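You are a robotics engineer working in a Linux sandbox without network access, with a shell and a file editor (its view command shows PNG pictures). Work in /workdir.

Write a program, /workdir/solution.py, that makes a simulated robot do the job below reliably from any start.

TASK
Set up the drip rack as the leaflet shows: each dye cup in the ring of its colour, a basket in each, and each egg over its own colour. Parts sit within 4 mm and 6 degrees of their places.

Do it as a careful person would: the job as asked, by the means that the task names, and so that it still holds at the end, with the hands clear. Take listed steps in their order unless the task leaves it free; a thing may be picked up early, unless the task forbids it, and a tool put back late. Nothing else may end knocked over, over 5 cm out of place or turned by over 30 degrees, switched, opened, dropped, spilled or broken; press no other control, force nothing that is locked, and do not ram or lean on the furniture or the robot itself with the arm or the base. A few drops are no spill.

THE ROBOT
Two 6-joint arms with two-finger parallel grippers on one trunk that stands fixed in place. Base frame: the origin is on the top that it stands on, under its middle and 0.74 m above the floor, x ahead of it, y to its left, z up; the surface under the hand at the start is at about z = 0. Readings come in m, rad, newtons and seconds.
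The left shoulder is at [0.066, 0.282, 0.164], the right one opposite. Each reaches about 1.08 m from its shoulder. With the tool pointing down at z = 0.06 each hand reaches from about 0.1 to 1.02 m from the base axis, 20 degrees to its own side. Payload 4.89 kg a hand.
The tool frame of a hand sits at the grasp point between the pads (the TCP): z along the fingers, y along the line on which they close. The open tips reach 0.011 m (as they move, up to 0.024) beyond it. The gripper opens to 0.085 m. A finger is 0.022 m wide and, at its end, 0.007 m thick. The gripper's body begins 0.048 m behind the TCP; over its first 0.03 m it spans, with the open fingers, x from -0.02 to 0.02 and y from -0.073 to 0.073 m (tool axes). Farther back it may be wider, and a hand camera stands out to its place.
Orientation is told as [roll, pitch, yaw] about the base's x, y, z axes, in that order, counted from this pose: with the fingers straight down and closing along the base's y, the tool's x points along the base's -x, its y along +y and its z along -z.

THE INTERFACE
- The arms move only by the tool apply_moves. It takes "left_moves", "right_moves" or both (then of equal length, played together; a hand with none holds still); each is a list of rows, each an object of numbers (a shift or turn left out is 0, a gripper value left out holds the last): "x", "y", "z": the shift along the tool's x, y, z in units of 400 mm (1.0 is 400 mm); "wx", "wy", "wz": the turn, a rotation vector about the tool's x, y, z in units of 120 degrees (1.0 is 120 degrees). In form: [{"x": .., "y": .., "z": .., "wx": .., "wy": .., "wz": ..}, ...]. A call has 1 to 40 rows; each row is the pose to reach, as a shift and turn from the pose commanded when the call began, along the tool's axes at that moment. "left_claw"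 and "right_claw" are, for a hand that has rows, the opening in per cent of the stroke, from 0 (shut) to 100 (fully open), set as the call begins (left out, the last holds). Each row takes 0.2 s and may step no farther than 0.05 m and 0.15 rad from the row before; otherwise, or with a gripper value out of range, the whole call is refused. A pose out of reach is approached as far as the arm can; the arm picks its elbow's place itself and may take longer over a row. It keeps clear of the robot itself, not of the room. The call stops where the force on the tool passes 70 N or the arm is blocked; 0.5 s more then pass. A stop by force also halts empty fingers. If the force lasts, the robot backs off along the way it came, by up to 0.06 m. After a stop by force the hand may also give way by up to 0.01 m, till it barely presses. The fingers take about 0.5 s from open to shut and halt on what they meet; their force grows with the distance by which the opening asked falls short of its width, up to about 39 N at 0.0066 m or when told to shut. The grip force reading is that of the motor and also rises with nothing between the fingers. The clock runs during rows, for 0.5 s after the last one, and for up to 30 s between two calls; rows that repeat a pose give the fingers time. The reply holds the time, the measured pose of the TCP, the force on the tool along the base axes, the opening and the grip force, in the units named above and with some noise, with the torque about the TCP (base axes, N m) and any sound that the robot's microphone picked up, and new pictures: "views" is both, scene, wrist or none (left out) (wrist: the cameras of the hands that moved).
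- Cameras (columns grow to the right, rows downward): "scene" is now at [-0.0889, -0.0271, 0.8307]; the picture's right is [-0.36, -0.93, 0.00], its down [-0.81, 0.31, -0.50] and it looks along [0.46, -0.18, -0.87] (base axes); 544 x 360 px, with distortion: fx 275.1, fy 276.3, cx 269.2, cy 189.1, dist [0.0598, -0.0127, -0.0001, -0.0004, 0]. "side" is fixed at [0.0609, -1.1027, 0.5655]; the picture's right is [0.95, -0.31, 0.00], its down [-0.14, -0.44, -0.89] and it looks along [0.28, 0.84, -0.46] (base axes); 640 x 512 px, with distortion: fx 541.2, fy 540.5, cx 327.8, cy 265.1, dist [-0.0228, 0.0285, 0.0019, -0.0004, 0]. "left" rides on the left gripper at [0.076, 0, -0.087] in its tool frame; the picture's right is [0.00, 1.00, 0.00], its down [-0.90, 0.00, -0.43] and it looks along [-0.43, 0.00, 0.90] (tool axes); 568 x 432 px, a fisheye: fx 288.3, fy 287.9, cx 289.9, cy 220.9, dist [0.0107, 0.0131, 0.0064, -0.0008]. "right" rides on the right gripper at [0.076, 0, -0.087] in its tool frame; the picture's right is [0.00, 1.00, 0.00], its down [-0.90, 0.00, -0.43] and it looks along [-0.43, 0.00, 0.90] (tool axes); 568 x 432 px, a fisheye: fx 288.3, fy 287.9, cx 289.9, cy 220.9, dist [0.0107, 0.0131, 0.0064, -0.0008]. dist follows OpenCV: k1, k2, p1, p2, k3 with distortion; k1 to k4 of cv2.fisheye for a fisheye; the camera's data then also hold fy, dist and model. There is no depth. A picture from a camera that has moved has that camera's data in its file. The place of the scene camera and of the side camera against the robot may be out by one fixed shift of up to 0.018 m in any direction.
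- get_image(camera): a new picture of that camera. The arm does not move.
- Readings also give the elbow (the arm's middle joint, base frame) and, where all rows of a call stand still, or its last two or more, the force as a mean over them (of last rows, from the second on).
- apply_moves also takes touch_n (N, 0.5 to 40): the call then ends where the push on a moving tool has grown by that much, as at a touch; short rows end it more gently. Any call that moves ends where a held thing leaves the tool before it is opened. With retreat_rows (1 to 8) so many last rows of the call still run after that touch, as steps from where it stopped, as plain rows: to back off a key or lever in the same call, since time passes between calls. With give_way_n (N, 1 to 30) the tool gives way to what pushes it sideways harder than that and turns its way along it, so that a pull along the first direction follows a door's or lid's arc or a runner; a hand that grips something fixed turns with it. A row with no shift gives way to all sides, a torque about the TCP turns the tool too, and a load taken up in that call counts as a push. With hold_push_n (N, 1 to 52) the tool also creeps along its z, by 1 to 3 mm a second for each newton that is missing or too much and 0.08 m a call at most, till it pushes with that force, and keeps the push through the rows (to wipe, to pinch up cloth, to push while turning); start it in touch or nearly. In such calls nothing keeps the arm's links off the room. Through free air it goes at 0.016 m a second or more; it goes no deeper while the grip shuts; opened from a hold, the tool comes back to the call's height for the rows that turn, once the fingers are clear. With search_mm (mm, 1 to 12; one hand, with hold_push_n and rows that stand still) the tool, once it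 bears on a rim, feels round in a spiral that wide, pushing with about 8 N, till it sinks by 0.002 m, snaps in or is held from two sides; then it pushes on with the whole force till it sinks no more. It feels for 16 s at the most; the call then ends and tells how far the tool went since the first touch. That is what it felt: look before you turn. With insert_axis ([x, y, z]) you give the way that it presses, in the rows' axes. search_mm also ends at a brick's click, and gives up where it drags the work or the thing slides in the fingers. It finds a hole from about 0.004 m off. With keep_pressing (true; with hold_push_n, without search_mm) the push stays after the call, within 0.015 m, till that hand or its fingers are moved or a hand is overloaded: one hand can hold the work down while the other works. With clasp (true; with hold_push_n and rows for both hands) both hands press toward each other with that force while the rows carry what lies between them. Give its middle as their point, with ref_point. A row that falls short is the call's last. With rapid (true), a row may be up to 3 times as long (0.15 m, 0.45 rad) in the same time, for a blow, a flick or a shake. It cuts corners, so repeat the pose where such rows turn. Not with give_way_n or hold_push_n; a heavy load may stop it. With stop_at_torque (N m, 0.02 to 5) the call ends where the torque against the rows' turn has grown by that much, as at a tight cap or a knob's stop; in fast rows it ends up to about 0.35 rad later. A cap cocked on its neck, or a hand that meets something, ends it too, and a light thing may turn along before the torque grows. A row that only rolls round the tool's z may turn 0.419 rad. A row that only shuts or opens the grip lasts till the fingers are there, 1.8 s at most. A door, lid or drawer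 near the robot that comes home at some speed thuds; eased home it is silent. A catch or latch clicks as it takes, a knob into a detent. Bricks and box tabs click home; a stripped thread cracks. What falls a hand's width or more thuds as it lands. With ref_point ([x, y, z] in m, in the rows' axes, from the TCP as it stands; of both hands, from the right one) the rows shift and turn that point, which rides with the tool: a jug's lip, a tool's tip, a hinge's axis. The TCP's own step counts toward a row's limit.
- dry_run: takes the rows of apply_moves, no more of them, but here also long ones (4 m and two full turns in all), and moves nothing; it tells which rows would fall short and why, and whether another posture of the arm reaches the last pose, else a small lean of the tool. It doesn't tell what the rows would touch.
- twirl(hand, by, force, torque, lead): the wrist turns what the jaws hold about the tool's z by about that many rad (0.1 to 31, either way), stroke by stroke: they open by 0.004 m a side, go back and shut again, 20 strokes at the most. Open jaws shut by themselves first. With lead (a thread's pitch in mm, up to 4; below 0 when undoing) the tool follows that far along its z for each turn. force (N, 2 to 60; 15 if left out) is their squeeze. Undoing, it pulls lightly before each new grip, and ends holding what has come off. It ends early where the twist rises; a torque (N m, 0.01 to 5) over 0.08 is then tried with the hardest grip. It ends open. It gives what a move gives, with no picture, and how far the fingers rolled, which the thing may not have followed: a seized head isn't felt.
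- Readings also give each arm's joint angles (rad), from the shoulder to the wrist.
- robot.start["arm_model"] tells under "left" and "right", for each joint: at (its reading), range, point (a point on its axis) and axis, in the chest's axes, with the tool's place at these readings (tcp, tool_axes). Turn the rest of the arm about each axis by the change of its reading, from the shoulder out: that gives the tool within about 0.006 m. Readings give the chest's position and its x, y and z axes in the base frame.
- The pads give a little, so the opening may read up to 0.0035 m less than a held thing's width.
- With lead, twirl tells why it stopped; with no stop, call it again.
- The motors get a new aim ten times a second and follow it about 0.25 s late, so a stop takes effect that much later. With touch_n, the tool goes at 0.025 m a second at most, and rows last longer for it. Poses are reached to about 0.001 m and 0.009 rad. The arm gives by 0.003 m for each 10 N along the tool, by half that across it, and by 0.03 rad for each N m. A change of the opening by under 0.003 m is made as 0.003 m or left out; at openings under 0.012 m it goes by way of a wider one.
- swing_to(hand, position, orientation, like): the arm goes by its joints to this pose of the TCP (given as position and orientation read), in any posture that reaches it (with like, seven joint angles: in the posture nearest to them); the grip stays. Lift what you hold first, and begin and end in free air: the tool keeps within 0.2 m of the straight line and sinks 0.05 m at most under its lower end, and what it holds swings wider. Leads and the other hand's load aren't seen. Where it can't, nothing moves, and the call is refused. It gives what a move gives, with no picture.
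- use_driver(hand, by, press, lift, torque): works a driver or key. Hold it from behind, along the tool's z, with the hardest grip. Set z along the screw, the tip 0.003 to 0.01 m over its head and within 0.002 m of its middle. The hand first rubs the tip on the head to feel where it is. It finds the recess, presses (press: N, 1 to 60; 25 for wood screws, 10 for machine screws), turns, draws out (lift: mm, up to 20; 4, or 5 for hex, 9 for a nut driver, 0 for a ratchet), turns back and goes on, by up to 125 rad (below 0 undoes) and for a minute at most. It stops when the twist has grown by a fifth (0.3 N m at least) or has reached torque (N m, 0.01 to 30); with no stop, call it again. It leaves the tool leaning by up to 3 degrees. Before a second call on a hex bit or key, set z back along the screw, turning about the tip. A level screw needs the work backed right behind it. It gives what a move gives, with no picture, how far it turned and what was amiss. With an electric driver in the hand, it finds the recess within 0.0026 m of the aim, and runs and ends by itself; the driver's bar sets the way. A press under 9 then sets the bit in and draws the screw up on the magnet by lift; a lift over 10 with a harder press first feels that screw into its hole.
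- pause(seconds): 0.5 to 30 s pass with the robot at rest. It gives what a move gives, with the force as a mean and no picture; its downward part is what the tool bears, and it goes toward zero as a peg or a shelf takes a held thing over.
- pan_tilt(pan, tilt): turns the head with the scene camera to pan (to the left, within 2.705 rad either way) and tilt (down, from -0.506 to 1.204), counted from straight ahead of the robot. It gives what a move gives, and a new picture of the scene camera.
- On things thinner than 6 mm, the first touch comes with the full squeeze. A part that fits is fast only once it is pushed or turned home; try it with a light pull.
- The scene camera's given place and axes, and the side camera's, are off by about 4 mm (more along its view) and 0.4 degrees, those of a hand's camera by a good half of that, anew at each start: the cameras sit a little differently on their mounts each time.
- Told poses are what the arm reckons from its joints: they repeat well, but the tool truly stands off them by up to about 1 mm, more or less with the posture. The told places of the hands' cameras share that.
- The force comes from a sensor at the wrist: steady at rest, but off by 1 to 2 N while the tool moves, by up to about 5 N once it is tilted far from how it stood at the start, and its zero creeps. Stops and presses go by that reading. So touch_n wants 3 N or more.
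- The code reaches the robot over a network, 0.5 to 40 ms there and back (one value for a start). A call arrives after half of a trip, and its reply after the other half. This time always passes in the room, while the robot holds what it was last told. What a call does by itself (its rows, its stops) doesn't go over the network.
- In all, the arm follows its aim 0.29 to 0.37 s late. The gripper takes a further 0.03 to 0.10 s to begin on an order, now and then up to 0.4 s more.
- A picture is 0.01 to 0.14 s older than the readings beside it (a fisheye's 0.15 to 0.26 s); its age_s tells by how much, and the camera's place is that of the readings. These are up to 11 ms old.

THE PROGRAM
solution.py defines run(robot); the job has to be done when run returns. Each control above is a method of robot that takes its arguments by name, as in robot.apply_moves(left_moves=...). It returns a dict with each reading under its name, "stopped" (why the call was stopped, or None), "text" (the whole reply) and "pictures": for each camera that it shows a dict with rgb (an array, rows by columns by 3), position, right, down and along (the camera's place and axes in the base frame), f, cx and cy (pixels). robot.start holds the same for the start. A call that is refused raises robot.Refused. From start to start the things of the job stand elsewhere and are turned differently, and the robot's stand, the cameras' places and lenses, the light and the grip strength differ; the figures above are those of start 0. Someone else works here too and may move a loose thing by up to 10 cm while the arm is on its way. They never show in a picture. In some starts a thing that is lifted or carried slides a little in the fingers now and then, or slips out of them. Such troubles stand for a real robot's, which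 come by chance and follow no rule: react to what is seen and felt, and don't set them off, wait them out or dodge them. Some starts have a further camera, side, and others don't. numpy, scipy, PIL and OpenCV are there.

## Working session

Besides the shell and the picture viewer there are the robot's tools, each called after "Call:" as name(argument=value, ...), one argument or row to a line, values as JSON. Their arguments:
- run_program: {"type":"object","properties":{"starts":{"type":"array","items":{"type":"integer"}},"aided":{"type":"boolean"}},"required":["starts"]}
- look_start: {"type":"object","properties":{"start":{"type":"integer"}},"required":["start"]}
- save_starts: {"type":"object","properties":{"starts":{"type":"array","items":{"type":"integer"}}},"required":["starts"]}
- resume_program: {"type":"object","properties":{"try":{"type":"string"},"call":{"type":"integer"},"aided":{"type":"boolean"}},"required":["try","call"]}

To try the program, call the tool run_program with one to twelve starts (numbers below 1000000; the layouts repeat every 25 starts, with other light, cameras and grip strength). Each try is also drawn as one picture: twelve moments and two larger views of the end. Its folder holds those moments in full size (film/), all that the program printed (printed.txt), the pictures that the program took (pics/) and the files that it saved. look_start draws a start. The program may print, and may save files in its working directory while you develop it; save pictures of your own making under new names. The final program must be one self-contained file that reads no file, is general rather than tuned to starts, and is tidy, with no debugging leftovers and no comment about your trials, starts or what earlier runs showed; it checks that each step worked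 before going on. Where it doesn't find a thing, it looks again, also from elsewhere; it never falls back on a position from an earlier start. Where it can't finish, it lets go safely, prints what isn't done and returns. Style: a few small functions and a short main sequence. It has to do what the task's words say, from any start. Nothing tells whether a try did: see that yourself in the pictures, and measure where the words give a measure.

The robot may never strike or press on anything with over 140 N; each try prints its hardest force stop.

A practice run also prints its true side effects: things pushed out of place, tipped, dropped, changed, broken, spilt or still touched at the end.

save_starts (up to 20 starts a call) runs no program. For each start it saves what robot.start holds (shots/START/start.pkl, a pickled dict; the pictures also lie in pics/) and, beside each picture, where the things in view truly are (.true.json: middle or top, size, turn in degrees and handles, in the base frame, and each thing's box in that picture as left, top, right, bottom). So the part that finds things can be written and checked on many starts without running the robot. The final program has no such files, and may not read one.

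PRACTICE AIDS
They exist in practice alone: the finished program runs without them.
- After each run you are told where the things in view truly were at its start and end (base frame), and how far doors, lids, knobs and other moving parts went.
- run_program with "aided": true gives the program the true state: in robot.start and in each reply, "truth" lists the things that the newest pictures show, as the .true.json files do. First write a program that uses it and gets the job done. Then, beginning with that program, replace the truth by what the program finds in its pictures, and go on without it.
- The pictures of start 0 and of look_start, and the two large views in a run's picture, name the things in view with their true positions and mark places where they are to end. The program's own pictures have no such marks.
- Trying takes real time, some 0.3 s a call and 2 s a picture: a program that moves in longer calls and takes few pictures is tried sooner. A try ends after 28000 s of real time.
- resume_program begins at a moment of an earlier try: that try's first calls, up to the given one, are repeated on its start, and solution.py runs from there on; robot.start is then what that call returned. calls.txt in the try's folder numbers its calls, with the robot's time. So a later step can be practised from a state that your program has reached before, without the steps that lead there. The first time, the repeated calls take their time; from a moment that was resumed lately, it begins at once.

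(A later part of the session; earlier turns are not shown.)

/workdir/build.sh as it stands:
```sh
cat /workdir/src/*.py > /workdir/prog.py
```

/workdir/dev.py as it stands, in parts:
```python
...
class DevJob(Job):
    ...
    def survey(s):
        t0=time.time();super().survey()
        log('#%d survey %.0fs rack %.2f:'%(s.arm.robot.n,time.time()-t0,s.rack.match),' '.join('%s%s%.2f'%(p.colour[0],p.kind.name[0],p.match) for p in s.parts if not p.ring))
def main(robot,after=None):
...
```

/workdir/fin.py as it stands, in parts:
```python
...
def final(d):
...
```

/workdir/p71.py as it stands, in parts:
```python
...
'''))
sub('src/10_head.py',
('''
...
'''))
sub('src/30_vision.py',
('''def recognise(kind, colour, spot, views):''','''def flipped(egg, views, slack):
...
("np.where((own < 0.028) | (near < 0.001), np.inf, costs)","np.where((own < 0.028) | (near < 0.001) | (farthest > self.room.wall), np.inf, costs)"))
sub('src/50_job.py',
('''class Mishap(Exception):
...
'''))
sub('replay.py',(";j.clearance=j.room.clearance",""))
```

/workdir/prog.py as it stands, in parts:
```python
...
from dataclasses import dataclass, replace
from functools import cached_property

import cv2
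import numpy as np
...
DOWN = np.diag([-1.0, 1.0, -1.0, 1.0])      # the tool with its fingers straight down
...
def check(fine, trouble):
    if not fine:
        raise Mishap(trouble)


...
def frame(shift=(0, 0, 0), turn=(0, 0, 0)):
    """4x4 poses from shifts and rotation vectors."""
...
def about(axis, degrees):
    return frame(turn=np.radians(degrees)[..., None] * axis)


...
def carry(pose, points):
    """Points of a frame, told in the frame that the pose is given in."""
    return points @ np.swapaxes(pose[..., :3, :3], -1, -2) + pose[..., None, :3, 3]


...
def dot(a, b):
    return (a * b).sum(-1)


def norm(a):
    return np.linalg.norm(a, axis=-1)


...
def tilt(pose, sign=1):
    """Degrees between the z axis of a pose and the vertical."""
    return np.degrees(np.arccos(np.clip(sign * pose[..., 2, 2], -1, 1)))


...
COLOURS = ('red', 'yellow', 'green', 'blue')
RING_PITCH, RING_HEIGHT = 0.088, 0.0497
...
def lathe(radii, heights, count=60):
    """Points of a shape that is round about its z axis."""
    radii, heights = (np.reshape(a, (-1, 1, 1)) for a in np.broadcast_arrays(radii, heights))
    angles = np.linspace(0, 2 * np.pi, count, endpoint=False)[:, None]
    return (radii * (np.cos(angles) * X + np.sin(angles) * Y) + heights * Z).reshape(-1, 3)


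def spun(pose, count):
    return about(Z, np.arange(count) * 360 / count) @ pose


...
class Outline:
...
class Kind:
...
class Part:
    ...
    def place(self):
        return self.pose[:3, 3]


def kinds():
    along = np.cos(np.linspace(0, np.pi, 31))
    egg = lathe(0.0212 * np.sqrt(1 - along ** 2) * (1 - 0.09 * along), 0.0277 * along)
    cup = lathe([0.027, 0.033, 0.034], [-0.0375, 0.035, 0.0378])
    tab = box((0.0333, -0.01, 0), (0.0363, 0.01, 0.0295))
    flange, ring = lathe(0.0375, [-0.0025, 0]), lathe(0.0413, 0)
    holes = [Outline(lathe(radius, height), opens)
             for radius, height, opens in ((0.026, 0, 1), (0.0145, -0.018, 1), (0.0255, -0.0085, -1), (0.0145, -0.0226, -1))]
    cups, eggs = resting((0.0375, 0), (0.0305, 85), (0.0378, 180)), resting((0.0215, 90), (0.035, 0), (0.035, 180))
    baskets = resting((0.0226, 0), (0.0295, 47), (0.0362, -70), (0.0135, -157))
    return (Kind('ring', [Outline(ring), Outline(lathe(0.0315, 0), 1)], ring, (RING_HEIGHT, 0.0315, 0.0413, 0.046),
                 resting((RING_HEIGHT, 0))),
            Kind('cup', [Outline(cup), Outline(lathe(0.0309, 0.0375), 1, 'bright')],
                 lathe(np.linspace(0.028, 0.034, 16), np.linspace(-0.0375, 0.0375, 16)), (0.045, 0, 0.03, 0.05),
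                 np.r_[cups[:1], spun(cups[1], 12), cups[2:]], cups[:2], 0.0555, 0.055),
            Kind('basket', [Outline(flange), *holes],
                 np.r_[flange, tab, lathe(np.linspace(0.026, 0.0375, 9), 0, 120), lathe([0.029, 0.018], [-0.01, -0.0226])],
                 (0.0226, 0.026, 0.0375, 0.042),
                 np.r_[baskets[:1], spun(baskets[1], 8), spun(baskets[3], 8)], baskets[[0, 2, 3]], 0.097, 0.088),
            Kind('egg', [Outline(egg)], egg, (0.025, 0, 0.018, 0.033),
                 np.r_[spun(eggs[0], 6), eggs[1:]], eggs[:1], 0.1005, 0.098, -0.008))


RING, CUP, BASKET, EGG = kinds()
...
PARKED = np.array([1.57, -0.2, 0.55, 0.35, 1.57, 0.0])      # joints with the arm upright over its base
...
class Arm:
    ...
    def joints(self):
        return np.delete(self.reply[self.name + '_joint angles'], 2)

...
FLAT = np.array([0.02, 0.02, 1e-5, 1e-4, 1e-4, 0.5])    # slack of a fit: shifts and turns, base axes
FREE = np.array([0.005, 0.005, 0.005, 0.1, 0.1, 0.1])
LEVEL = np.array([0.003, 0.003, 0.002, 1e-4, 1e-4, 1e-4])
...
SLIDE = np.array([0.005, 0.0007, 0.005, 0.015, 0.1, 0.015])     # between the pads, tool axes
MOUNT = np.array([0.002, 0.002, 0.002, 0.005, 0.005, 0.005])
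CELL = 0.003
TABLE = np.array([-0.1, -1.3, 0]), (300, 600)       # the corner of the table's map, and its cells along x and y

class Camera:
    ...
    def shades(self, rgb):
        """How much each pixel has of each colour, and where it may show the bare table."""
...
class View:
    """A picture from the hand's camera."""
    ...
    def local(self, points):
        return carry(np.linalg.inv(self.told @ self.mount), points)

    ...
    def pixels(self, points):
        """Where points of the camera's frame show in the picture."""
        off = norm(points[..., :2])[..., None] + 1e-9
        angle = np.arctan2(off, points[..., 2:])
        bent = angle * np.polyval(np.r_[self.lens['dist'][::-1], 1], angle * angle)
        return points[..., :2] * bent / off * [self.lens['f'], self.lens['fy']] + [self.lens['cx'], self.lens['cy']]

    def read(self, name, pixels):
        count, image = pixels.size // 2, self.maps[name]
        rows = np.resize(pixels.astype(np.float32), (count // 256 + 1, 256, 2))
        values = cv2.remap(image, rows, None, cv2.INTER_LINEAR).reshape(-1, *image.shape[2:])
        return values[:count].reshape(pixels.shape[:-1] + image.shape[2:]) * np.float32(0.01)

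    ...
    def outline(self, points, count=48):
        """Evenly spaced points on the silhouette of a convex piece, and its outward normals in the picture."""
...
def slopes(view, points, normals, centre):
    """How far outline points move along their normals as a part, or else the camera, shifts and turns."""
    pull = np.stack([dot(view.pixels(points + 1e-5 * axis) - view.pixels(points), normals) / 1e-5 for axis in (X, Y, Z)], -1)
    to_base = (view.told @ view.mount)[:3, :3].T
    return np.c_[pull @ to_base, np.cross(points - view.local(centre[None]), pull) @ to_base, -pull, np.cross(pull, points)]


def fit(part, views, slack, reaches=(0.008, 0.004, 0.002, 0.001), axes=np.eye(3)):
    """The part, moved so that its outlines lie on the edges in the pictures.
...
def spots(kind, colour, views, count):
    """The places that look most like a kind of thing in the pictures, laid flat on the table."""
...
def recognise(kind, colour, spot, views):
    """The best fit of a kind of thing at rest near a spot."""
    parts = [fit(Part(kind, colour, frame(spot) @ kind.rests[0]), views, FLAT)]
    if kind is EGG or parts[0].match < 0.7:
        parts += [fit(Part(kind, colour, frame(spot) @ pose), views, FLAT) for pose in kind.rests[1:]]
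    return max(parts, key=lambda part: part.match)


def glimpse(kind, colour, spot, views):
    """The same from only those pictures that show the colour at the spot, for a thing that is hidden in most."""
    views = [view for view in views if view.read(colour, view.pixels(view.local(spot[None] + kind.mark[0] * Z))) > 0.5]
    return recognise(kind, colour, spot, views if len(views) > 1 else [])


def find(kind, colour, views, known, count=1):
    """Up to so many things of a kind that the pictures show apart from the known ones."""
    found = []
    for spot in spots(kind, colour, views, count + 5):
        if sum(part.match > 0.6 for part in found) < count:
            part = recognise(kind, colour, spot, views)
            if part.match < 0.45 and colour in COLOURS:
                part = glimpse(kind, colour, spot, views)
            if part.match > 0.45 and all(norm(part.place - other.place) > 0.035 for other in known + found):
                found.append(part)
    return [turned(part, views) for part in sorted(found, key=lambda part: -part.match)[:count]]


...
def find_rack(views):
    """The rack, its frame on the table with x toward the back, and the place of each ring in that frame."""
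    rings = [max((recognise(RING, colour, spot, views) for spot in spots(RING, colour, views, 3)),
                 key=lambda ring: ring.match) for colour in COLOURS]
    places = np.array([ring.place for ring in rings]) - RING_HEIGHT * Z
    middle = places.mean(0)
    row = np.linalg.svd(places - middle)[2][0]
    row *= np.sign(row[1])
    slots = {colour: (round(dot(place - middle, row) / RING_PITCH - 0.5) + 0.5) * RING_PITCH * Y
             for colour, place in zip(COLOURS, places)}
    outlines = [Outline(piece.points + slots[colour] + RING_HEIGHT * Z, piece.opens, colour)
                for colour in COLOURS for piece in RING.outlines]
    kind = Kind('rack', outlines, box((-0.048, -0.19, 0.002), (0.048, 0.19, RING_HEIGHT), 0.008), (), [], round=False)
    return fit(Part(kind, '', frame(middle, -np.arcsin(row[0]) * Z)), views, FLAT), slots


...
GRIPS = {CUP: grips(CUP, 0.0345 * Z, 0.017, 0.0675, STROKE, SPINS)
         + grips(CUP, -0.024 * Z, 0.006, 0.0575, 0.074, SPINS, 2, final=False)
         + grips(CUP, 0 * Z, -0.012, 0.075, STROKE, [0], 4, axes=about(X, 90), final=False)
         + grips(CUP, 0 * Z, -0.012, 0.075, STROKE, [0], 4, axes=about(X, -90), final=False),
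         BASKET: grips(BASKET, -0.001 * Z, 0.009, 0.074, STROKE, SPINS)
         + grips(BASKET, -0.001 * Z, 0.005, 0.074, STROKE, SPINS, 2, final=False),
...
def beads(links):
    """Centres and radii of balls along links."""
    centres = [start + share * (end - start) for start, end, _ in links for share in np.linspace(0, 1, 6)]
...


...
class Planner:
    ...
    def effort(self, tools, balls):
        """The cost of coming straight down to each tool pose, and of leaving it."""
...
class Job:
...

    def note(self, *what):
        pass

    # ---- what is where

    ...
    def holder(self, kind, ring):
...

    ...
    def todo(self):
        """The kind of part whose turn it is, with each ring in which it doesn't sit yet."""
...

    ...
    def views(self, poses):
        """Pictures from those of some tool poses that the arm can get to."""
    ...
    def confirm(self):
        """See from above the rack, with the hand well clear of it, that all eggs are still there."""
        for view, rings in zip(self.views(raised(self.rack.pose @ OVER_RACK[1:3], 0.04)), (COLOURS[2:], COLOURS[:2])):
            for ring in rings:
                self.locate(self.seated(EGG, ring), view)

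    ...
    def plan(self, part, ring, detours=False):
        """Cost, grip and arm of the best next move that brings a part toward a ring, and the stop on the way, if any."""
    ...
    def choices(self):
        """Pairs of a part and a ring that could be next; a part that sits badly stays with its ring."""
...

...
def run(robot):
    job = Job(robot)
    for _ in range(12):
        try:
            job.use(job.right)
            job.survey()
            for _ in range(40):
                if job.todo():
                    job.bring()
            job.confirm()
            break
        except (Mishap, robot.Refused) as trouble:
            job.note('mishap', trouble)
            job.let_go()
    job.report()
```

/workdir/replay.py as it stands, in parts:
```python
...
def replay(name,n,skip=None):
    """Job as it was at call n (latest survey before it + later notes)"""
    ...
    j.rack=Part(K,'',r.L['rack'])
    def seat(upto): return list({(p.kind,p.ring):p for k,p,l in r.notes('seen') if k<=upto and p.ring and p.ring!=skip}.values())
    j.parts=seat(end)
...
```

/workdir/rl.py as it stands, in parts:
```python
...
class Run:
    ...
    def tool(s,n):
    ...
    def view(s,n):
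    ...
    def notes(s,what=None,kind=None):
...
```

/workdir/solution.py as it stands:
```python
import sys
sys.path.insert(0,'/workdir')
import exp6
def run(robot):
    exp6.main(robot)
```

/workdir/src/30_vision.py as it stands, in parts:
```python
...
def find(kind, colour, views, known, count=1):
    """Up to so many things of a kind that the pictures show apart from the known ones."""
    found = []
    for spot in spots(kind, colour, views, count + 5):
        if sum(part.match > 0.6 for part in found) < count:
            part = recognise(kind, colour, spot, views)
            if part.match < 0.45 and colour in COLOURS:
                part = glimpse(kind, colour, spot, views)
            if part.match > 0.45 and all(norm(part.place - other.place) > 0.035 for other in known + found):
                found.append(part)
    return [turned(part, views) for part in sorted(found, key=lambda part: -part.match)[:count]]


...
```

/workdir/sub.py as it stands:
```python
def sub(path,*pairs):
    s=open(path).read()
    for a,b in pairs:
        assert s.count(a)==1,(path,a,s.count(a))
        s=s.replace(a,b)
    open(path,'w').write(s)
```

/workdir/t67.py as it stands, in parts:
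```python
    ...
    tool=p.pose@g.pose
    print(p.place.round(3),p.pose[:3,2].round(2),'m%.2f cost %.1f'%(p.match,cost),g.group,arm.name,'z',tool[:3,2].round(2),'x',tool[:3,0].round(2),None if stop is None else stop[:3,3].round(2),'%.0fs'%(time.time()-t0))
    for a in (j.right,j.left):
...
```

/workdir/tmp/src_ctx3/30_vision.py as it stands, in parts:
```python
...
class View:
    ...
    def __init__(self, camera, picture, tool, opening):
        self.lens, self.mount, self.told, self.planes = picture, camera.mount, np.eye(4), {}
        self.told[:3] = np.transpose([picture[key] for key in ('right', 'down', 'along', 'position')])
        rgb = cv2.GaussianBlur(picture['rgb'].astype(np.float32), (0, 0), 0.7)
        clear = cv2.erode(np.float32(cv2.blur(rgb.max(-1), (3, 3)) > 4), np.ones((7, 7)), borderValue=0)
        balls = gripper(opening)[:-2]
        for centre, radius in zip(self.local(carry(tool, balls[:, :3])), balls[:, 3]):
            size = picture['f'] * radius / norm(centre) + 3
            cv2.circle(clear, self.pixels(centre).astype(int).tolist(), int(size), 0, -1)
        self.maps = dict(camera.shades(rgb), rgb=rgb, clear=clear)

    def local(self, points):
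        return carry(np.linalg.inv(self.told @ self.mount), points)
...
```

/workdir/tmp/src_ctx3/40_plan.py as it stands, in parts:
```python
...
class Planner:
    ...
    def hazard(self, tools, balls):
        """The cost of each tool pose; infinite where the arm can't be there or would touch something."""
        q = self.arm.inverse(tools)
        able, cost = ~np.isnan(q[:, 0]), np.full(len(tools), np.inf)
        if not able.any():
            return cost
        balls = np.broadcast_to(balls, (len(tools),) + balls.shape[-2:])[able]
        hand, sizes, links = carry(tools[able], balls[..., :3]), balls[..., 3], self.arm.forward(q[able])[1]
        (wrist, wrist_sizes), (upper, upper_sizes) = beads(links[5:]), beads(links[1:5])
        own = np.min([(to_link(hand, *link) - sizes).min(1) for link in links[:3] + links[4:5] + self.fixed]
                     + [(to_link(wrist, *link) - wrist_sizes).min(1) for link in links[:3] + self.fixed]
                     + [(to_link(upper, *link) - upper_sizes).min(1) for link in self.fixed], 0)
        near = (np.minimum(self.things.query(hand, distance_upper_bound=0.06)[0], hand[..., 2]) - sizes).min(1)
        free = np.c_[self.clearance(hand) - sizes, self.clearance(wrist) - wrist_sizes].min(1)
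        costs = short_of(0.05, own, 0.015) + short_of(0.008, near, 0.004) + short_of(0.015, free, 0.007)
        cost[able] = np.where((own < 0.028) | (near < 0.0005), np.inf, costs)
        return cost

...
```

```bash
cd /workdir && grep -E 'survey|blue' runs/027_start763/log.txt | cut -c1-150 | tail -12; cat > t76.py <<'E'
from rl import *
r=Run('027_start763');c=np.array([0.492,-0.468,0.059]);ns=[n for n in r.P if 480<n<=518];ims=[]
for n in ns:
    v=r.view(n);p=v.pixels(v.local(c[None]))[0].astype(int);im=np.array(Image.open(r.files[r.idx[n]]).convert('RGB'))
    im=np.pad(im,((200,200),(200,200),(0,0)));p=np.clip(p,-100,[660,520])+200
    ims.append(cv2.resize(im[p[1]-60:p[1]+60,p[0]-60:p[0]+60],(220,220)))
ims+=[ims[0]*0]*(15-len(ims))
Image.fromarray(np.vstack([np.hstack(ims[i:i+5]) for i in (0,5,10)])).save('tmp/a.png')
print([t for n in ns for t in r.P[n]['truth'] if t['name']=='blue dye cup'][:1])
E
python t76.py
```

```text
  #129 seen blue cup m0.10 err [ -70.8 -271.1    0.6] tilt 0.0/19  blue E1.36 views 4
#129 survey 447s rack 0.94: rc0.77 yc0.81 gc0.70 re0.87 ye0.93 ge0.79 be0.96 wb0.88 wb0.88 wb0.87 wb0.86
  #207 seen blue cup m0.08 err [-7.230e+01 -2.704e+02 -2.000e-01] tilt 0.0/19  blue E0.97 views 4
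#207 survey 486s rack 0.94: rc0.76 yc0.83 gc0.72 re0.88 ye0.89 ge0.82 be0.77 wb0.91 wb0.88 wb0.87 wb0.86
  #307 seen blue cup m0.10 err [ -71.7 -271.6    0.7] tilt 0.0/15  blue E1.31 views 4
#307 survey 412s rack 0.94: yc0.84 gc0.87 re0.90 ye0.91 ge0.78 be0.96 wb0.88 wb0.88 wb0.87 wb0.86
  #376 seen blue cup m0.09 err [ -71.7 -271.3    0.8] tilt 0.0/15  blue E1.29 views 4
#376 survey 385s rack 0.94: yc0.78 gc0.85 re0.91 ye0.90 ge0.83 be0.94 wb0.89 wb0.88 wb0.85 wb0.85
  #475 seen blue cup m0.08 err [-7.10e+01 -2.72e+02 -2.00e-01] tilt 0.0/15  blue E1.27 views 4
#475 survey 277s rack 0.94: re0.91 ye0.90 ge0.83 be0.95 wb0.90 wb0.88 wb0.87 wb0.87
  #518 seen blue cup m0.07 err [ -71.1 -271.8    0.3] tilt 0.0/15  blue E1.33 views 4
#518 survey 282s rack 0.94: re0.85 ye0.92 ge0.80 be0.94 wb0.88 wb0.87 wb0.87 wb0.87
[{'name': 'blue dye cup', 'centre': [0.492, -0.468, 0.059], 'size': [0.068, 0.068, 0.075], 'yaw': -166.0, 'tilt': 15, 'foot_top_z': [0.013, 0.105]}]
```

View /workdir/tmp/a.png

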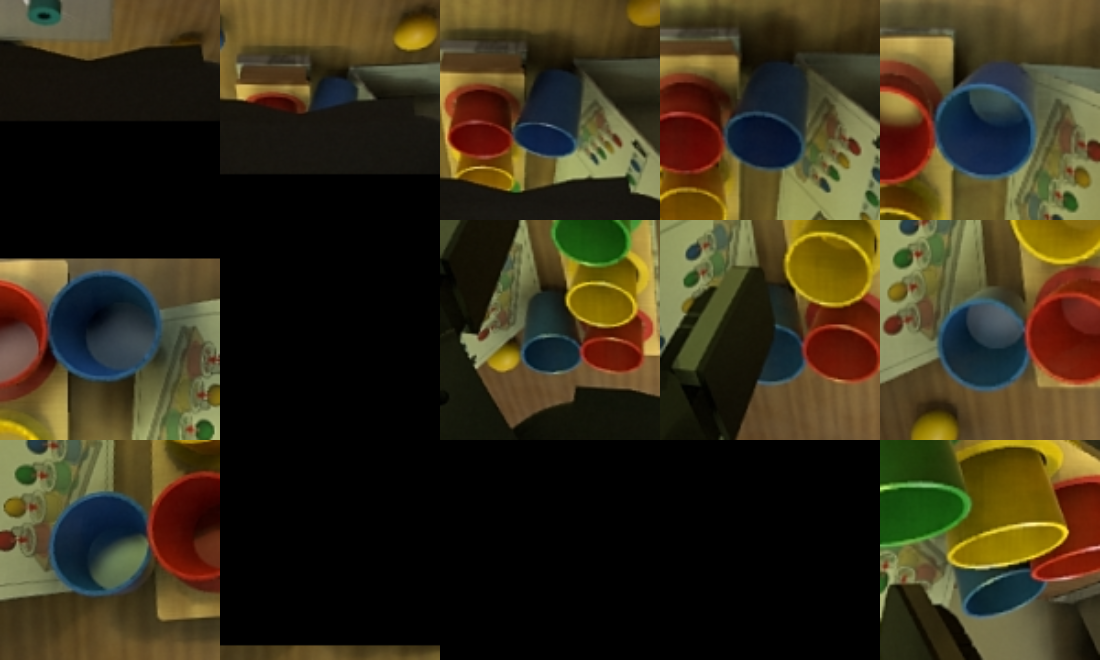

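```bash
cd /workdir && cat > t77.py <<'E'
from replay import *
import time
LOOSE=np.array([.02,.02,.02,.4,.4,.4])
def propped(kind,colour,spot,views):
    return max((fit(Part(kind,colour,frame(spot+.015*Z)@pose),views,LOOSE,(.016,.012,.008,.004,.002,.001)) for pose in kind.rests),key=lambda p:p.match)
for name,n,kind,col in [('027_start763',129,CUP,'blue'),('027_start763',207,CUP,'blue'),('027_start763',518,CUP,'blue'),('027_start718',411,CUP,'blue'),('027_start718',411,CUP,'yellow')]:
    r=Run(name);ns=[k for k in r.P if k<=n and abs(r.tool(k)[2,3]-.33)<.005][-14:];V=[r.view(k) for k in ns]
    T=[t for k in ns for t in r.P[k]['truth'] if t['name']==col+' dye cup'];print(name,n,col,T[-1]['centre'] if T else None,T[-1]['tilt'] if T else None)
    for s in spots(kind,col,V,4):
        t0=time.time();a=recognise(kind,col,s,V);g=glimpse(kind,col,s,V);t1=time.time();p=propped(kind,col,s,V)
        print('   ',s.round(2),'rest %.2f glimpse %.2f propped %.2f'%(a.match,g.match,p.match),p.place.round(3),tilt(p.pose).round(),'%.1fs %.1fs'%(t1-t0,time.time()-t1))
E
python t77.py; grep -E 'survey' runs/027_start718/log.txt | cut -c1-150
```

```text
027_start763 129 blue [0.492, -0.468, 0.059] 19
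    [ 0.5  -0.46  0.  ] rest 0.20 glimpse 0.21 propped 0.70 [ 0.493 -0.469  0.059] 19.0 1.8s 1.3s
    [ 0.34 -0.37  0.  ] rest 0.19 glimpse 0.17 propped 0.21 [ 0.33  -0.375  0.05 ] 170.0 1.7s 1.4s
    [0.48 0.23 0.  ] rest 0.33 glimpse 0.36 propped 0.37 [0.492 0.229 0.024] 81.0 1.2s 1.0s
    [0.27 0.24 0.  ] rest 0.27 glimpse 0.31 propped 0.25 [0.276 0.239 0.045] 77.0 1.2s 1.0s
027_start763 207 blue [0.492, -0.468, 0.059] 19
    [ 0.5  -0.48  0.  ] rest 0.22 glimpse 0.24 propped 0.72 [ 0.493 -0.469  0.059] 19.0 1.8s 1.4s
    [ 0.34 -0.37  0.  ] rest 0.15 glimpse 0.15 propped 0.20 [ 0.349 -0.346  0.032] 56.0 1.7s 1.5s
    [0.47 0.2  0.  ] rest 0.29 glimpse 0.29 propped 0.39 [0.491 0.233 0.026] 78.0 1.0s 0.8s
    [-0.1  -0.26  0.  ] rest 0.16 glimpse 0.17 propped 0.19 [-0.076 -0.253  0.053] 91.0 1.1s 1.0s
027_start763 518 blue [0.492, -0.468, 0.059] 15
    [ 0.5  -0.47  0.  ] rest 0.22 glimpse 0.22 propped 0.71 [ 0.493 -0.468  0.058] 15.0 1.8s 1.4s
    [ 0.34 -0.37  0.  ] rest 0.19 glimpse 0.19 propped 0.23 [ 0.322 -0.366  0.055] 163.0 1.7s 1.3s
    [0.48 0.23 0.  ] rest 0.34 glimpse 0.37 propped 0.37 [0.492 0.229 0.023] 83.0 1.3s 1.1s
    [0.27 0.24 0.  ] rest 0.25 glimpse 0.24 propped 0.26 [0.281 0.269 0.03 ] 75.0 1.3s 1.1s
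027_start718 411 blue [0.439, -0.277, 0.038] 0
    [ 0.44 -0.27  0.  ] rest 0.63 glimpse 0.65 propped 0.64 [ 0.437 -0.276  0.038] 1.0 1.8s 1.6s
    [ 0.31 -0.47  0.  ] rest 0.24 glimpse 0.24 propped 0.24 [ 0.318 -0.473  0.035] 85.0 2.2s 1.3s
    [0.47 0.32 0.  ] rest 0.33 glimpse 0.33 propped 0.34 [0.489 0.334 0.024] 87.0 0.9s 0.9s
    [ 0.28 -1.09  0.  ] rest 0.19 glimpse 0.19 propped 0.39 [ 0.265 -1.138  0.042] 133.0 0.7s 0.7s
027_start718 411 yellow [0.255, -0.378, 0.038] 97
    [ 0.23 -0.37  0.  ] rest 0.37 glimpse 0.45 propped 0.87 [ 0.255 -0.377  0.038] 97.0 2.0s 1.4s
    [ 0.21 -0.47  0.  ] rest 0.18 glimpse 0.17 propped 0.23 [ 0.184 -0.477  0.036] 45.0 1.8s 1.4s
    [-0.06 -0.11  0.  ] rest 0.17 glimpse 0.19 propped 0.31 [-0.087 -0.097  0.028] 96.0 1.4s 1.2s
    [ 0.45 -0.49  0.  ] rest 0.17 glimpse 0.31 propped 0.25 [ 0.432 -0.465  0.023] 31.0 1.5s 1.6s
#43 survey 230s rack 0.92: rc0.74 yc0.76 gc0.70 bc0.70 re0.87 ye0.83 ge0.86 be0.95 wb0.88 wb0.87 wb0.84 wb0.84
#85 survey 132s rack 0.92: rc0.76 yc0.83 gc0.67 bc0.76 re0.82 ye0.82 ge0.88 be0.94 wb0.87 wb0.87 wb0.87 wb0.86
#127 survey 143s rack 0.92: rc0.74 yc0.83 gc0.71 bc0.77 re0.84 ye0.81 ge0.88 be0.95 wb0.89 wb0.88 wb0.88 wb0.86
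#197 survey 139s rack 0.92: yc0.82 gc0.70 bc0.82 re0.84 ye0.83 ge0.89 be0.94 wb0.87 wb0.86 wb0.86 wb0.85
#239 survey 169s rack 0.92: yc0.48 gc0.69 bc0.84 re0.84 ye0.79 ge0.85 be0.92 wb0.89 wb0.87 wb0.87 wb0.87
#294 survey 156s rack 0.92: yc0.47 gc0.71 bc0.84 re0.86 ye0.76 ge0.86 be0.93 wb0.88 wb0.87 wb0.87 wb0.86
#384 survey 311s rack 0.92: bc0.63 re0.84 ye0.80 ge0.87 be0.94 wb0.88 wb0.87 wb0.87 wb0.86
#443 survey 168s rack 0.92: yc0.51 re0.85 ye0.75 ge0.89 be0.94 wb0.89 wb0.88 wb0.86 wb0.83
#513 survey 160s rack 0.92: yc0.75 re0.84 ye0.81 ge0.87 be0.95 wb0.86 wb0.85 wb0.85 wb0.84
#563 survey 161s rack 0.92: yc0.80 re0.86 ye0.82 ge0.86 be0.95 wb0.88 wb0.87 wb0.87 wb0.86
```

```bash
cd /workdir && python - <<'E'
from sub import sub
sub('src/30_vision.py',
('''FREE = np.array''','''LOOSE = np.array([0.02, 0.02, 0.02, 0.4, 0.4, 0.4])
FREE = np.array'''),
('''def find(kind, colour''','''def propped(kind, colour, spot, views):
    """The best fit of a thing near a spot that may lean or lie on something else."""
    parts = (Part(kind, colour, frame(spot + 0.015 * Z) @ pose) for pose in kind.rests)
    return max((fit(part, views, LOOSE, (0.016, 0.012, 0.008, 0.004, 0.002, 0.001)) for part in parts), key=MATCH)


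def find(kind, colour'''),
('''                part = glimpse(kind, colour, spot, views)
''','''                part = glimpse(kind, colour, spot, views)
            if part.match < 0.6 and (other := propped(kind, colour, spot, views)).match > max(0.55, part.match + 0.1):
                part = other
'''),
('''    return max(parts, key=lambda part: part.match)
''','''    return max(parts, key=MATCH)
'''),
('''sorted(found, key=lambda part: -part.match)[:count]]''','''sorted(found, key=MATCH, reverse=True)[:count]]'''),
('''    rings = [max((recognise(RING, colour, spot, views) for spot in spots(RING, colour, views, 3)),
                 key=lambda ring: ring.match) for colour in COLOURS]
    places = np.array([ring.place for ring in rings]) - RING_HEIGHT * Z
''','''    rings = [[recognise(RING, colour, spot, views) for spot in spots(RING, colour, views, 3)] for colour in COLOURS]
    check(all(rings), 'the rack is not in sight')
    places = np.array([max(fits, key=MATCH).place for fits in rings]) - RING_HEIGHT * Z
'''),
('''CELL = 0.003
''','''MATCH = attrgetter('match')
CELL = 0.003
'''))
sub('src/10_head.py',('''from functools import cached_property
''','''from functools import cached_property
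from operator import attrgetter
'''))
sub('src/50_job.py',('''        for view, rings in zip(self.views(raised''','''        check(not self.todo(), 'a part does not stay in its place')
        for view, rings in zip(self.views(raised'''))
E
sh build.sh; cat > t78.py <<'E'
from replay import *
from multiprocessing import Pool
import prog
def one(d):
    name=os.path.basename(d);r=Run(name);L=open(d+'/log.txt').read();out=[];ends=[int(m) for m in re.findall(r'^#(\d+) survey',L,re.M)]
    for end in sorted({ends[0],ends[len(ends)//2]}):
        ns=[k for k in r.P if k<=end and abs(r.tool(k)[2,3]-.33)<.005][-14:];V=[r.view(k) for k in ns];r.cache={}
        for kind,col,cnt in [(k,c,1) for k in (CUP,EGG) for c in COLOURS]+[(BASKET,'white',4)]:
            nm={CUP:col+' dye cup',EGG:col+' egg',BASKET:'drip basket'}[kind];T=[t for k in ns for t in r.P[k]['truth'] if t['name']==nm]
            for s in spots(kind,col,V,cnt+(2 if kind is not BASKET else 3))[cnt:]:
                p=propped(kind,col,s,V);t=min(T,key=lambda t:norm(p.place-t['centre'])) if T else None
                out.append((name,end,nm,p.match,norm(p.place-t['centre']) if t else 9,p.place.round(3).tolist(),round(tilt(p.pose))))
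    return out
if __name__=='__main__':
    res=sum(Pool(2).map(one,sorted(glob.glob('runs/02[57]_*'))[::2]),[])
    for k in ('cup','egg','basket'):
        F=sorted([r for r in res if k in r[2] and r[4]>.02],key=lambda r:-r[3]);print(k,len(F))
        for r in F[:5]: print('  ',r[0],r[1],r[2],'%.2f'%r[3],'%.3f'%r[4],r[5],r[6])
E
time timeout 560 python t78.py
```

```text
cup 140
   025_start708 49 green dye cup 0.48 0.894 [0.338, -1.168, 0.033] 40
   027_start718 43 red dye cup 0.43 0.155 [0.415, -0.372, 0.012] 2
   025_start718 407 green dye cup 0.42 0.546 [0.328, -1.085, 0.014] 92
   025_start708 416 blue dye cup 0.39 0.527 [0.267, -1.242, 0.042] 131
   027_start718 43 blue dye cup 0.38 0.500 [0.487, 0.333, 0.029] 100
egg 157
   025_start708 49 green egg 0.55 0.651 [0.338, -1.159, 0.014] 68
   025_start10 41 green egg 0.52 0.411 [0.339, -1.064, 0.009] 79
   027_start702 43 blue egg 0.52 0.564 [0.629, 0.177, 0.084] 98
   027_start734 43 yellow egg 0.52 0.488 [0.307, 0.199, 0.008] 90
   025_start722 43 red egg 0.52 0.366 [0.346, 0.157, 0.011] 101
basket 60
   025_start10 425 drip basket 0.61 0.553 [-0.072, -0.871, -0.005] 42
   025_start708 416 drip basket 0.58 0.550 [-0.07, -0.972, -0.002] 42
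   027_start734 43 drip basket 0.47 0.264 [0.031, -0.554, 0.0] 49
   027_start745 335 drip basket 0.47 0.173 [0.038, -0.754, 0.006] 47
   025_start10 41 drip basket 0.47 0.195 [0.042, -0.952, 0.01] 46
real	5m8.246s
user	8m29.224s
sys	0m1.694s
```

```bash
cd /workdir && python - <<'E'
from sub import sub
sub('src/30_vision.py',
('''            part = recognise(kind, colour, spot, views)
            if part.match < 0.45 and colour in COLOURS:
                part = glimpse(kind, colour, spot, views)
            if part.match < 0.6 and (other := propped(kind, colour, spot, views)).match > max(0.55, part.match + 0.1):
                part = other
''','''            part = identify(kind, colour, spot, views)
'''),
('''def find(kind, colour''','''def identify(kind, colour, spot, views):
    """A thing near a spot: at rest, else mostly hidden, else propped up, which takes a better match to be believed."""
    part = recognise(kind, colour, spot, views)
    if part.match < 0.45 and colour in COLOURS:
        part = glimpse(kind, colour, spot, views)
    if part.match < 0.6:
        other = propped(kind, colour, spot, views)
        if other.match > max(0.55 if kind is CUP else 0.7, part.match + 0.1):
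            return other
    return part


def find(kind, colour'''))
E
sh build.sh; cat > t79.py <<'E'
from replay import *
import time
for name,n in [('027_start763',129),('027_start763',518),('027_start718',411)]:
    j,r=replay(name,n)
    print(name,n,' '.join('%s%s%.2f'%(p.colour[0],p.kind.name[0],p.match) for p in j.parts if not p.ring))
    for p in j.parts:
        if p.kind is CUP and not p.ring:
            c,g,arm,stop=j.plan(p,p.colour,True);print('   ',p.colour,p.place.round(3),tilt(p.pose).round(),'cost %.1f'%c,g.group,arm.name,None if stop is None else stop[:3,3].round(2))
E
time python t79.py
```

```text
027_start763 129 re0.87 ye0.93 ge0.79 be0.96 wb0.88 wb0.88 wb0.87 wb0.86
027_start763 518 re0.85 ye0.92 ge0.80 be0.94 wb0.88 wb0.87 wb0.87 wb0.87
027_start718 411 re0.84 ye0.80 ge0.87 be0.94 wb0.88 wb0.87 wb0.87 wb0.86
real	0m21.374s
user	0m21.253s
sys	0m0.477s
```

```bash
cd /workdir && python - <<'E'
from sub import sub
sub('replay.py',("if k<=upto and p.ring and p.ring!=skip}","if k<=upto and p.ring and p.ring!=skip and float(re.search(r'#%d seen .*? m([0-9.]+)'%k,L).group(1))>.35}"))
E
sed -i "s/('027_start763',129)/('027_start763',207)/" t79.py; time python t79.py
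```

```text
027_start763 207 rc0.76 yc0.83 gc0.72 bc0.72 re0.88 ye0.89 ge0.82 be0.77 wb0.91 wb0.88 wb0.87 wb0.86
    red [ 0.377 -0.314  0.038] 0.0 cost 0.0 (0.017, 0, 0) right None
    yellow [ 0.19  -0.349  0.037] 0.0 cost 2.0 (0.017, -30, 0) right None
    green [ 0.141 -0.627  0.037] 0.0 cost 0.3 (0.017, -15, 0) right None
    blue [ 0.493 -0.469  0.059] 19.0 cost 0.2 (0.017, -15, 0) right None
027_start763 518 bc0.71 re0.85 ye0.92 ge0.80 be0.94 wb0.88 wb0.87 wb0.87 wb0.87
    blue [ 0.493 -0.468  0.058] 15.0 cost 0.2 (0.017, 0, 0) right None
027_start718 411 yc0.87 re0.84 ye0.80 ge0.87 be0.94 wb0.88 wb0.87 wb0.87 wb0.86
    yellow [ 0.255 -0.377  0.038] 97.0 cost 13.7 (0.017, -90, 0) left [ 0.16 -0.2   0.03]
real	1m1.053s
user	1m1.185s
sys	0m0.493s
```

```bash
cd /workdir && ls runs/027_start731 runs/027_start731/film | head -50; ls runs/027_start731/pics | sed -E 's/[0-9]+/N/' | sort | uniq -c; tail -3 runs/027_start731/calls.txt | cut -c1-400; cat runs/027_start731/pics/100_right.json 2>/dev/null | head -c 900; ls runs/027_start731/pics | tail -4; cat fin.py; du -sh runs; df -h /workdir | tail -1
```

```text
runs/027_start731:
calls.txt
film
film.png
log.pkl
log.txt
pics
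printed.txt
solution.py

runs/027_start731/film:
00_0s.png
01_37s.png
02_61s.png
03_108s.png
04_154s.png
05_230s.png
06_287s.png
07_410s.png
08_572s.png
09_769s.png
10_854s.png
11_985s.png
      1 N_left.json
      1 N_left.png
    170 N_right.json
    170 N_right.png
      1 N_scene.json
      1 N_scene.png
      1 N_side.json
      1 N_side.png
456 981.3 s apply_moves
457 984.0 s apply_moves
458 985.1 s apply_moves
510_right.json
510_right.png
512_right.json
512_right.png
"""final offsets per start from aided logs: python fin.py 011"""
import sys,pickle,glob,numpy as np
COL=('red','yellow','green','blue')
def final(d):
    L=pickle.load(open(d+'/log.pkl','rb'));last={};rack=None
    for p in L['pics']:
        for t in p['truth']:
            if t['name']=='drip rack': rack=t
    if rack is None: return 'no truth'
    c=np.array(rack['centre'])
    for p in L['pics']:
        for t in p['truth']:
            k=t['name'].split()[-1]
            if k in('cup','basket','egg'):
                for i in range(4):
                    o=np.array(t['centre'])-[c[0],c[1]+.132-.088*i,{'cup':.056,'basket':.1,'egg':.1}[k]]
                    if np.hypot(*o[:2])<.03 and abs(o[2])<.035: last[k,i]=(o*1e3,t)
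    s=''
    for k in('cup','basket','egg'):
        s+=' %s:'%k[0]
        for i in range(4):
            if (k,i) not in last: s+=' --';continue
            o,t=last[k,i];s+=' %.1f/%d'%(np.linalg.norm(o),t['tilt'])+('/%+d'%((t['yaw']+90+180)%360-180) if k=='basket' else '' if t['name'].startswith(COL[i]) else 'WRONG')
    return s
if __name__=='__main__':
  for a in sys.argv[1:]:
    for d in sorted(glob.glob('runs/%s*'%a)): print(d[5:],final(d))
5.3G	runs
/dev/vda        252G  8.8G   73G  11% /
```

```bash
cd /workdir && python - <<'E'
from sub import sub
sub('src/50_job.py',('''            job.note('mishap', trouble)
''','''            job.note('mishap', trouble)
            print(f'Looking afresh: {trouble}.')
'''))
E
sh build.sh
cat > final.py <<'E'
import re
s=open('/workdir/prog.py').read()
s=s.replace('''    def note(self, *what):
        pass

''','')
s=''.join(l for l in s.splitlines(True) if not re.match(r'\s*(self|job)\.(note\(|aimed)',l))
assert 'note' not in s and 'aimed' not in s
open('/workdir/solution.py','w').write(s)
E
python final.py; python -c "import solution"; wc -l solution.py; awk 'length>120{print NR": "length}' solution.py | tr '\n' ' '; python -m pyflakes solution.py 2>&1 | head; grep -nE '#|"""' solution.py | grep -iE 'trial|start[^s]|run |earlier|try' | head -20
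```

```text
1219 solution.py
147: 125 156: 123 299: 121 358: 123 453: 125 455: 124 586: 129 655: 124 726: 121 761: 128 787: 128 826: 122 829: 131 952: 125 1139: 128 1142: 121 1171: 123 1202: 127 
python3.13: No module named pyflakes
240:        """Tool poses, and the links as (start, end, radius) from the base outward."""
258:        """Rows for a run of poses, with rotation vectors that go on smoothly past half a turn."""
```

```bash
cd /workdir && for f in src/*.py; do awk -v f=$f 'length>120{print f":"NR": "$0}' $f; done; python - <<'E'
import ast,collections,re
s=open('/workdir/solution.py').read();t=ast.parse(s)
names=collections.Counter(re.findall(r'[A-Za-z_]\w*',s))
defs=set()
for n in ast.walk(t):
    if isinstance(n,(ast.FunctionDef,ast.ClassDef)): defs.add(n.name)
    if isinstance(n,ast.Name) and isinstance(n.ctx,ast.Store): defs.add(n.id)
    if isinstance(n,ast.Attribute) and isinstance(n.ctx,ast.Store): defs.add(n.attr)
    if isinstance(n,ast.alias): defs.add(n.asname or n.name)
print([d for d in defs if names[d]<2])
for f in ast.walk(t):
    if isinstance(f,ast.FunctionDef):
        st={n.id for n in ast.walk(f) if isinstance(n,ast.Name) and isinstance(n.ctx,ast.Store)}|{a.arg for a in f.args.args}
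        ld={n.id for n in ast.walk(f) if isinstance(n,ast.Name) and isinstance(n.ctx,ast.Load)}
        if st-ld-{'_','self'}: print(f.name,st-ld)
print(sorted(((f.end_lineno-f.lineno+1,f.name) for f in ast.walk(t) if isinstance(f,ast.FunctionDef)),reverse=True)[:10])
E
```

```text
src/15_shapes.py:71:              for radius, height, opens in ((0.026, 0, 1), (0.0145, -0.018, 1), (0.0255, -0.0085, -1), (0.0145, -0.0226, -1))]
src/15_shapes.py:80:                  np.r_[flange, tab, lathe(np.linspace(0.026, 0.0375, 9), 0, 120), lathe([0.029, 0.018], [-0.01, -0.0226])],
src/20_arm.py:115:         for q in np.r_[self.joints[0], PARKED[1:5], self.joints[5]], np.r_[posture[0], PARKED[1:5], posture[5]], posture:
src/30_vision.py:52:         self.maps = {name: np.int16(100 * image) for name, image in dict(camera.shades(rgb), rgb=rgb, clear=clear).items()}
src/30_vision.py:147:     pull = np.stack([dot(view.pixels(points + 1e-5 * axis) - view.pixels(points), normals) / 1e-5 for axis in (X, Y, Z)], -1)
src/30_vision.py:149:     return np.c_[pull @ to_base, np.cross(points - view.local(centre[None]), pull) @ to_base, -pull, np.cross(pull, points)]
src/30_vision.py:280:             view.told = frame(holder.place - fit(holder, [view], LEVEL * [1, 1, 0.2, 1, 1, 1], (0.002, 0.001)).place) @ view.told
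src/30_vision.py:349:             self.space[..., layer:] = np.minimum(self.space[..., layer:], np.hypot(beside, np.arange(self.SIZE[2] - layer)))
src/40_plan.py:44: PINCH = Grip(DOWN @ frame(-fingertip(0.042) * Z), 0.042, 0.054, 0, (), True)     # with the fingertips at an egg's middle
src/40_plan.py:79:         (wrist, wrist_sizes), (upper, upper_sizes), (lower, lower_sizes) = beads(links[5:]), beads(links[1:5]), beads(links[4:])
src/40_plan.py:105:         return self.effort(pose @ np.array([grip.pose for grip in GRIPS[kind]]), np.array([grip.balls for grip in GRIPS[kind]]))
src/50_job.py:8: STRICTNESS = (0.55, 0.55, 0.6, 0.6, 0.7, 0.7, 0.8, 0.9, 1, np.inf)  # share of the tolerance let pass, by corrections made
src/50_job.py:11: OVER_RACK = frame([(0, 0, 0.2), (-0.03, -0.06, 0.2), (-0.03, 0.06, 0.2), (0, 0, 0.2)]) @ about(Z, np.array([90, 0, 0, -90])) @ DOWN
src/50_job.py:137:         for kind, colour, count in [(kind, colour, 1) for kind in (CUP, EGG) for colour in COLOURS] + [(BASKET, 'white', 4)]:
src/50_job.py:332:         return [stop for index in best if free[index] > 0.05 for pose in poses for stop in frame(spots[index]) @ spun(pose, 12)]
src/50_job.py:335:         """Cost, grip and arm of the best next move that brings a part toward a ring, and the stop on the way, if any."""
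src/50_job.py:364:             loose = [part for part in self.parts if part.kind is kind and not part.ring and part.colour in (ring, 'white')]
src/50_job.py:396:                     print(f'Not done: the {kind.name} of the {ring} ring is', 'off its place.' if part else 'not in the rack.')
[]
[(29, 'fit'), (26, 'plan'), (24, '__init__'), (22, 'turned'), (21, 'kinds'), (21, 'bring'), (20, 'take'), (19, 'hazard'), (18, 'straighten'), (17, 'shades')]
```

```bash
cd /workdir && cp prog.py tmp/prog_before_wrap.py && python - <<'E'
from sub import sub
sub('src/15_shapes.py',
('''    holes = [Outline(lathe(radius, height), opens)
             for radius, height, opens in ((0.026, 0, 1), (0.0145, -0.018, 1), (0.0255, -0.0085, -1), (0.0145, -0.0226, -1))]
''','''    holes = [Outline(lathe(radius, height), opens) for radius, height, opens
             in ((0.026, 0, 1), (0.0145, -0.018, 1), (0.0255, -0.0085, -1), (0.0145, -0.0226, -1))]
    body = np.r_[lathe(np.linspace(0.026, 0.0375, 9), 0, 120), lathe([0.029, 0.018], [-0.01, -0.0226])]
'''),
('''            Kind('basket', [Outline(flange), *holes],
                 np.r_[flange, tab, lathe(np.linspace(0.026, 0.0375, 9), 0, 120), lathe([0.029, 0.018], [-0.01, -0.0226])],
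                 (0.0226, 0.026, 0.0375, 0.042),
''','''            Kind('basket', [Outline(flange), *holes], np.r_[flange, tab, body], (0.0226, 0.026, 0.0375, 0.042),
'''))
sub('src/20_arm.py',
('''        for q in np.r_[self.joints[0], PARKED[1:5], self.joints[5]], np.r_[posture[0], PARKED[1:5], posture[5]], posture:
''','''        upright = [np.r_[q[0], PARKED[1:5], q[5]] for q in (self.joints, posture)]
        for q in *upright, posture:
'''))
sub('src/30_vision.py',
('''        self.maps = {name: np.int16(100 * image) for name, image in dict(camera.shades(rgb), rgb=rgb, clear=clear).items()}
''','''        maps = dict(camera.shades(rgb), rgb=rgb, clear=clear)
        self.maps = {name: np.int16(100 * image) for name, image in maps.items()}
'''),
('''    pull = np.stack([dot(view.pixels(points + 1e-5 * axis) - view.pixels(points), normals) / 1e-5 for axis in (X, Y, Z)], -1)
    to_base = (view.told @ view.mount)[:3, :3].T
    return np.c_[pull @ to_base, np.cross(points - view.local(centre[None]), pull) @ to_base, -pull, np.cross(pull, points)]
''','''    pull = dot(view.pixels(points + 1e-5 * np.eye(3)[:, None]) - view.pixels(points), normals).T / 1e-5
    to_base, levers = (view.told @ view.mount)[:3, :3].T, points - view.local(centre[None])
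    return np.c_[pull @ to_base, np.cross(levers, pull) @ to_base, -pull, np.cross(pull, points)]
'''),
('''            view.told = frame(holder.place - fit(holder, [view], LEVEL * [1, 1, 0.2, 1, 1, 1], (0.002, 0.001)).place) @ view.told
''','''            shown = fit(holder, [view], LEVEL * [1, 1, 0.2, 1, 1, 1], (0.002, 0.001))
            view.told = frame(holder.place - shown.place) @ view.told
'''),
('''            self.space[..., layer:] = np.minimum(self.space[..., layer:], np.hypot(beside, np.arange(self.SIZE[2] - layer)))
''','''            above = np.arange(self.SIZE[2] - layer)
            self.space[..., layer:] = np.minimum(self.space[..., layer:], np.hypot(beside, above))
'''))
sub('src/40_plan.py',
('''True)     # with the fingertips at an egg's middle''','''True)     # fingertips at an egg's middle'''),
('''        (wrist, wrist_sizes), (upper, upper_sizes), (lower, lower_sizes) = beads(links[5:]), beads(links[1:5]), beads(links[4:])
''','''        (wrist, wrist_sizes), (upper, upper_sizes), (lower, lower_sizes) = map(beads, (links[5:], links[1:5], links[4:]))
'''.replace('map(beads, (links[5:], links[1:5], links[4:]))','map(beads, [links[5:], links[1:5], links[4:]])') if False else '''        (wrist, wrist_sizes), (upper, upper_sizes) = beads(links[5:]), beads(links[1:5])
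        lower, lower_sizes = beads(links[4:])
'''),
('''        return self.effort(pose @ np.array([grip.pose for grip in GRIPS[kind]]), np.array([grip.balls for grip in GRIPS[kind]]))
''','''        """The cost of each grip on a part that stands at a pose."""
        tools = pose @ np.array([grip.pose for grip in GRIPS[kind]])
        return self.effort(tools, np.array([grip.balls for grip in GRIPS[kind]]))
'''))
sub('src/50_job.py',
('''STRICTNESS = (0.55, 0.55, 0.6, 0.6, 0.7, 0.7, 0.8, 0.9, 1, np.inf)  # share of the tolerance let pass, by corrections made
''','''STRICTNESS = (0.55, 0.55, 0.6, 0.6, 0.7, 0.7, 0.8, 0.9, 1, np.inf)  # share of the tolerance, by corrections made
WANTED = [(kind, colour, 1) for kind in (CUP, EGG) for colour in COLOURS] + [(BASKET, 'white', 4)]
'''),
('''OVER_RACK = frame([(0, 0, 0.2), (-0.03, -0.06, 0.2), (-0.03, 0.06, 0.2), (0, 0, 0.2)]) @ about(Z, np.array([90, 0, 0, -90])) @ DOWN
''','''OVER_RACK = (frame([(0, 0, 0.2), (-0.03, -0.06, 0.2), (-0.03, 0.06, 0.2), (0, 0, 0.2)])
             @ about(Z, np.array([90, 0, 0, -90])) @ DOWN)
'''),
('''        for kind, colour, count in [(kind, colour, 1) for kind in (CUP, EGG) for colour in COLOURS] + [(BASKET, 'white', 4)]:
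''','''        for kind, colour, count in WANTED:
'''),
('''        return [stop for index in best if free[index] > 0.05 for pose in poses for stop in frame(spots[index]) @ spun(pose, 12)]
''','''        return [stop for index in best if free[index] > 0.05
                for pose in poses for stop in frame(spots[index]) @ spun(pose, 12)]
'''),
('''        """Cost, grip and arm of the best next move that brings a part toward a ring, and the stop on the way, if any."""
''','''        """Cost, grip, arm and stop on the way, if any, of the best next move that brings a part toward a ring."""
'''),
('''            loose = [part for part in self.parts if part.kind is kind and not part.ring and part.colour in (ring, 'white')]
''','''            loose = [part for part in self.parts
                     if part.kind is kind and not part.ring and part.colour in (ring, 'white')]
'''),
('''                    print(f'Not done: the {kind.name} of the {ring} ring is', 'off its place.' if part else 'not in the rack.')
''','''                    print(f'Not done: the {kind.name} of the {ring} ring is', 'off its place.' if part else 'missing.')
'''))
E
sh build.sh; python final.py; awk 'length>120{print NR": "length}' solution.py
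cat > t80.py <<'E'
import importlib.util,sys
from replay import *
import prog
spec=importlib.util.spec_from_file_location('old','/workdir/tmp/prog_before_wrap.py');old=importlib.util.module_from_spec(spec);sys.modules['old']=old;spec.loader.exec_module(old)
j,r=replay('025_start720',300)
n,p,l=[x for x in r.notes('locate')][3];v=r.view(n)
pts,nor=v.outline(v.local(carry(p.pose,p.kind.outlines[0].points)))
print(abs(old.slopes(v,pts,nor,p.place)-slopes(v,pts,nor,p.place)).max(),abs(old.BASKET.skin-BASKET.skin).max())
print(' '.join('%s%s%.2f'%(p.colour[0],p.kind.name[0],p.match) for p in j.parts if not p.ring))
print([round(j.plan(*c)[0],1) for c in j.choices()])
E
python t80.py; sed -n '/^def run/,$p' solution.py; sed -n '/def watch_load/,/def release/p' solution.py
```

```text
0.0 0.0
re0.77 ye0.78 ge0.95 be0.80
[]
def run(robot):
    job = Job(robot)
    for _ in range(12):
        try:
            job.use(job.right)
            job.survey()
            for _ in range(40):
                if job.todo():
                    job.bring()
            job.confirm()
            break
        except (Mishap, robot.Refused) as trouble:
            print(f'Looking afresh: {trouble}.')
            job.let_go()
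    job.report()
    def watch_load(self, bumped=False):
        """See that the part is still in the hand, and follow it if it has plainly slid or has bumped into something."""
        view = self.look()
        check(self.holding(), 'the part slipped out')
        believed = self.held()
        seen = fit(believed, [view], SLIDE, axes=self.arm.pose[:3, :3])
        moved = norm(seen.place - believed.place) > 0.0035 or turn_between(seen.pose, believed.pose) > 4.5
        slid = seen.match > 0.4 if bumped else moved and seen.match > (0.62 if seen.kind is EGG else 0.5)
        if slid:
            self.load.pose = np.linalg.inv(self.arm.pose) @ seen.pose
        return view

    def aim(self, goals):
        """The best tool pose for leaving the load at one of some goals, and that goal."""
        drops = np.repeat(np.arange(0.0005, 0.016, 0.002), len(goals))
        goals = np.tile(goals, (8, 1, 1))
        tools = raised(goals @ np.linalg.inv(self.load.pose), drops)
        costs = self.planner(self.arm).effort(tools, self.grip.balls) + (drops / 0.004) ** 2
        best = np.argmin(costs)
        check(costs[best] < np.inf, 'there is no room to put the part down')
        return tools[best], goals[best]

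    def transfer(self, goal, holder):
        """Carry the load to just over a goal, in a holder or on the table; gives the goal in the spin chosen."""
        self.move(raised(self.arm.pose, LIFT), step=0.02)
        self.watch_load()
        tool, goal = self.aim(goal @ spun(np.eye(4), 1 if self.load.kind is BASKET else 24))
        self.travel(raised(tool, LIFT))
        view = self.watch_load()
        if holder and view.shows(holder, self.held()) > 0.5:
            self.locate(holder, view, 0.15)
        self.move(raised(self.aim([goal])[0], NEAR), step=0.02)
        return goal

    def put(self, goal):
        for bumped in False, True:
            self.watch_load(bumped)
            tool = self.aim([goal])[0]
            if self.lower(tool, 0.025 if self.load.kind is CUP else 0.015):
                return self.release(self.grip)
            self.move(raised(tool, NEAR), step=0.02)
        self.expect(False, tool)

    def release(self, grip):
```

```bash
cd /workdir && cp solution.py cand1.py
md5sum solution.py
```

```text
0fa58430b9d469d250d363976b06cc2b  solution.py
```

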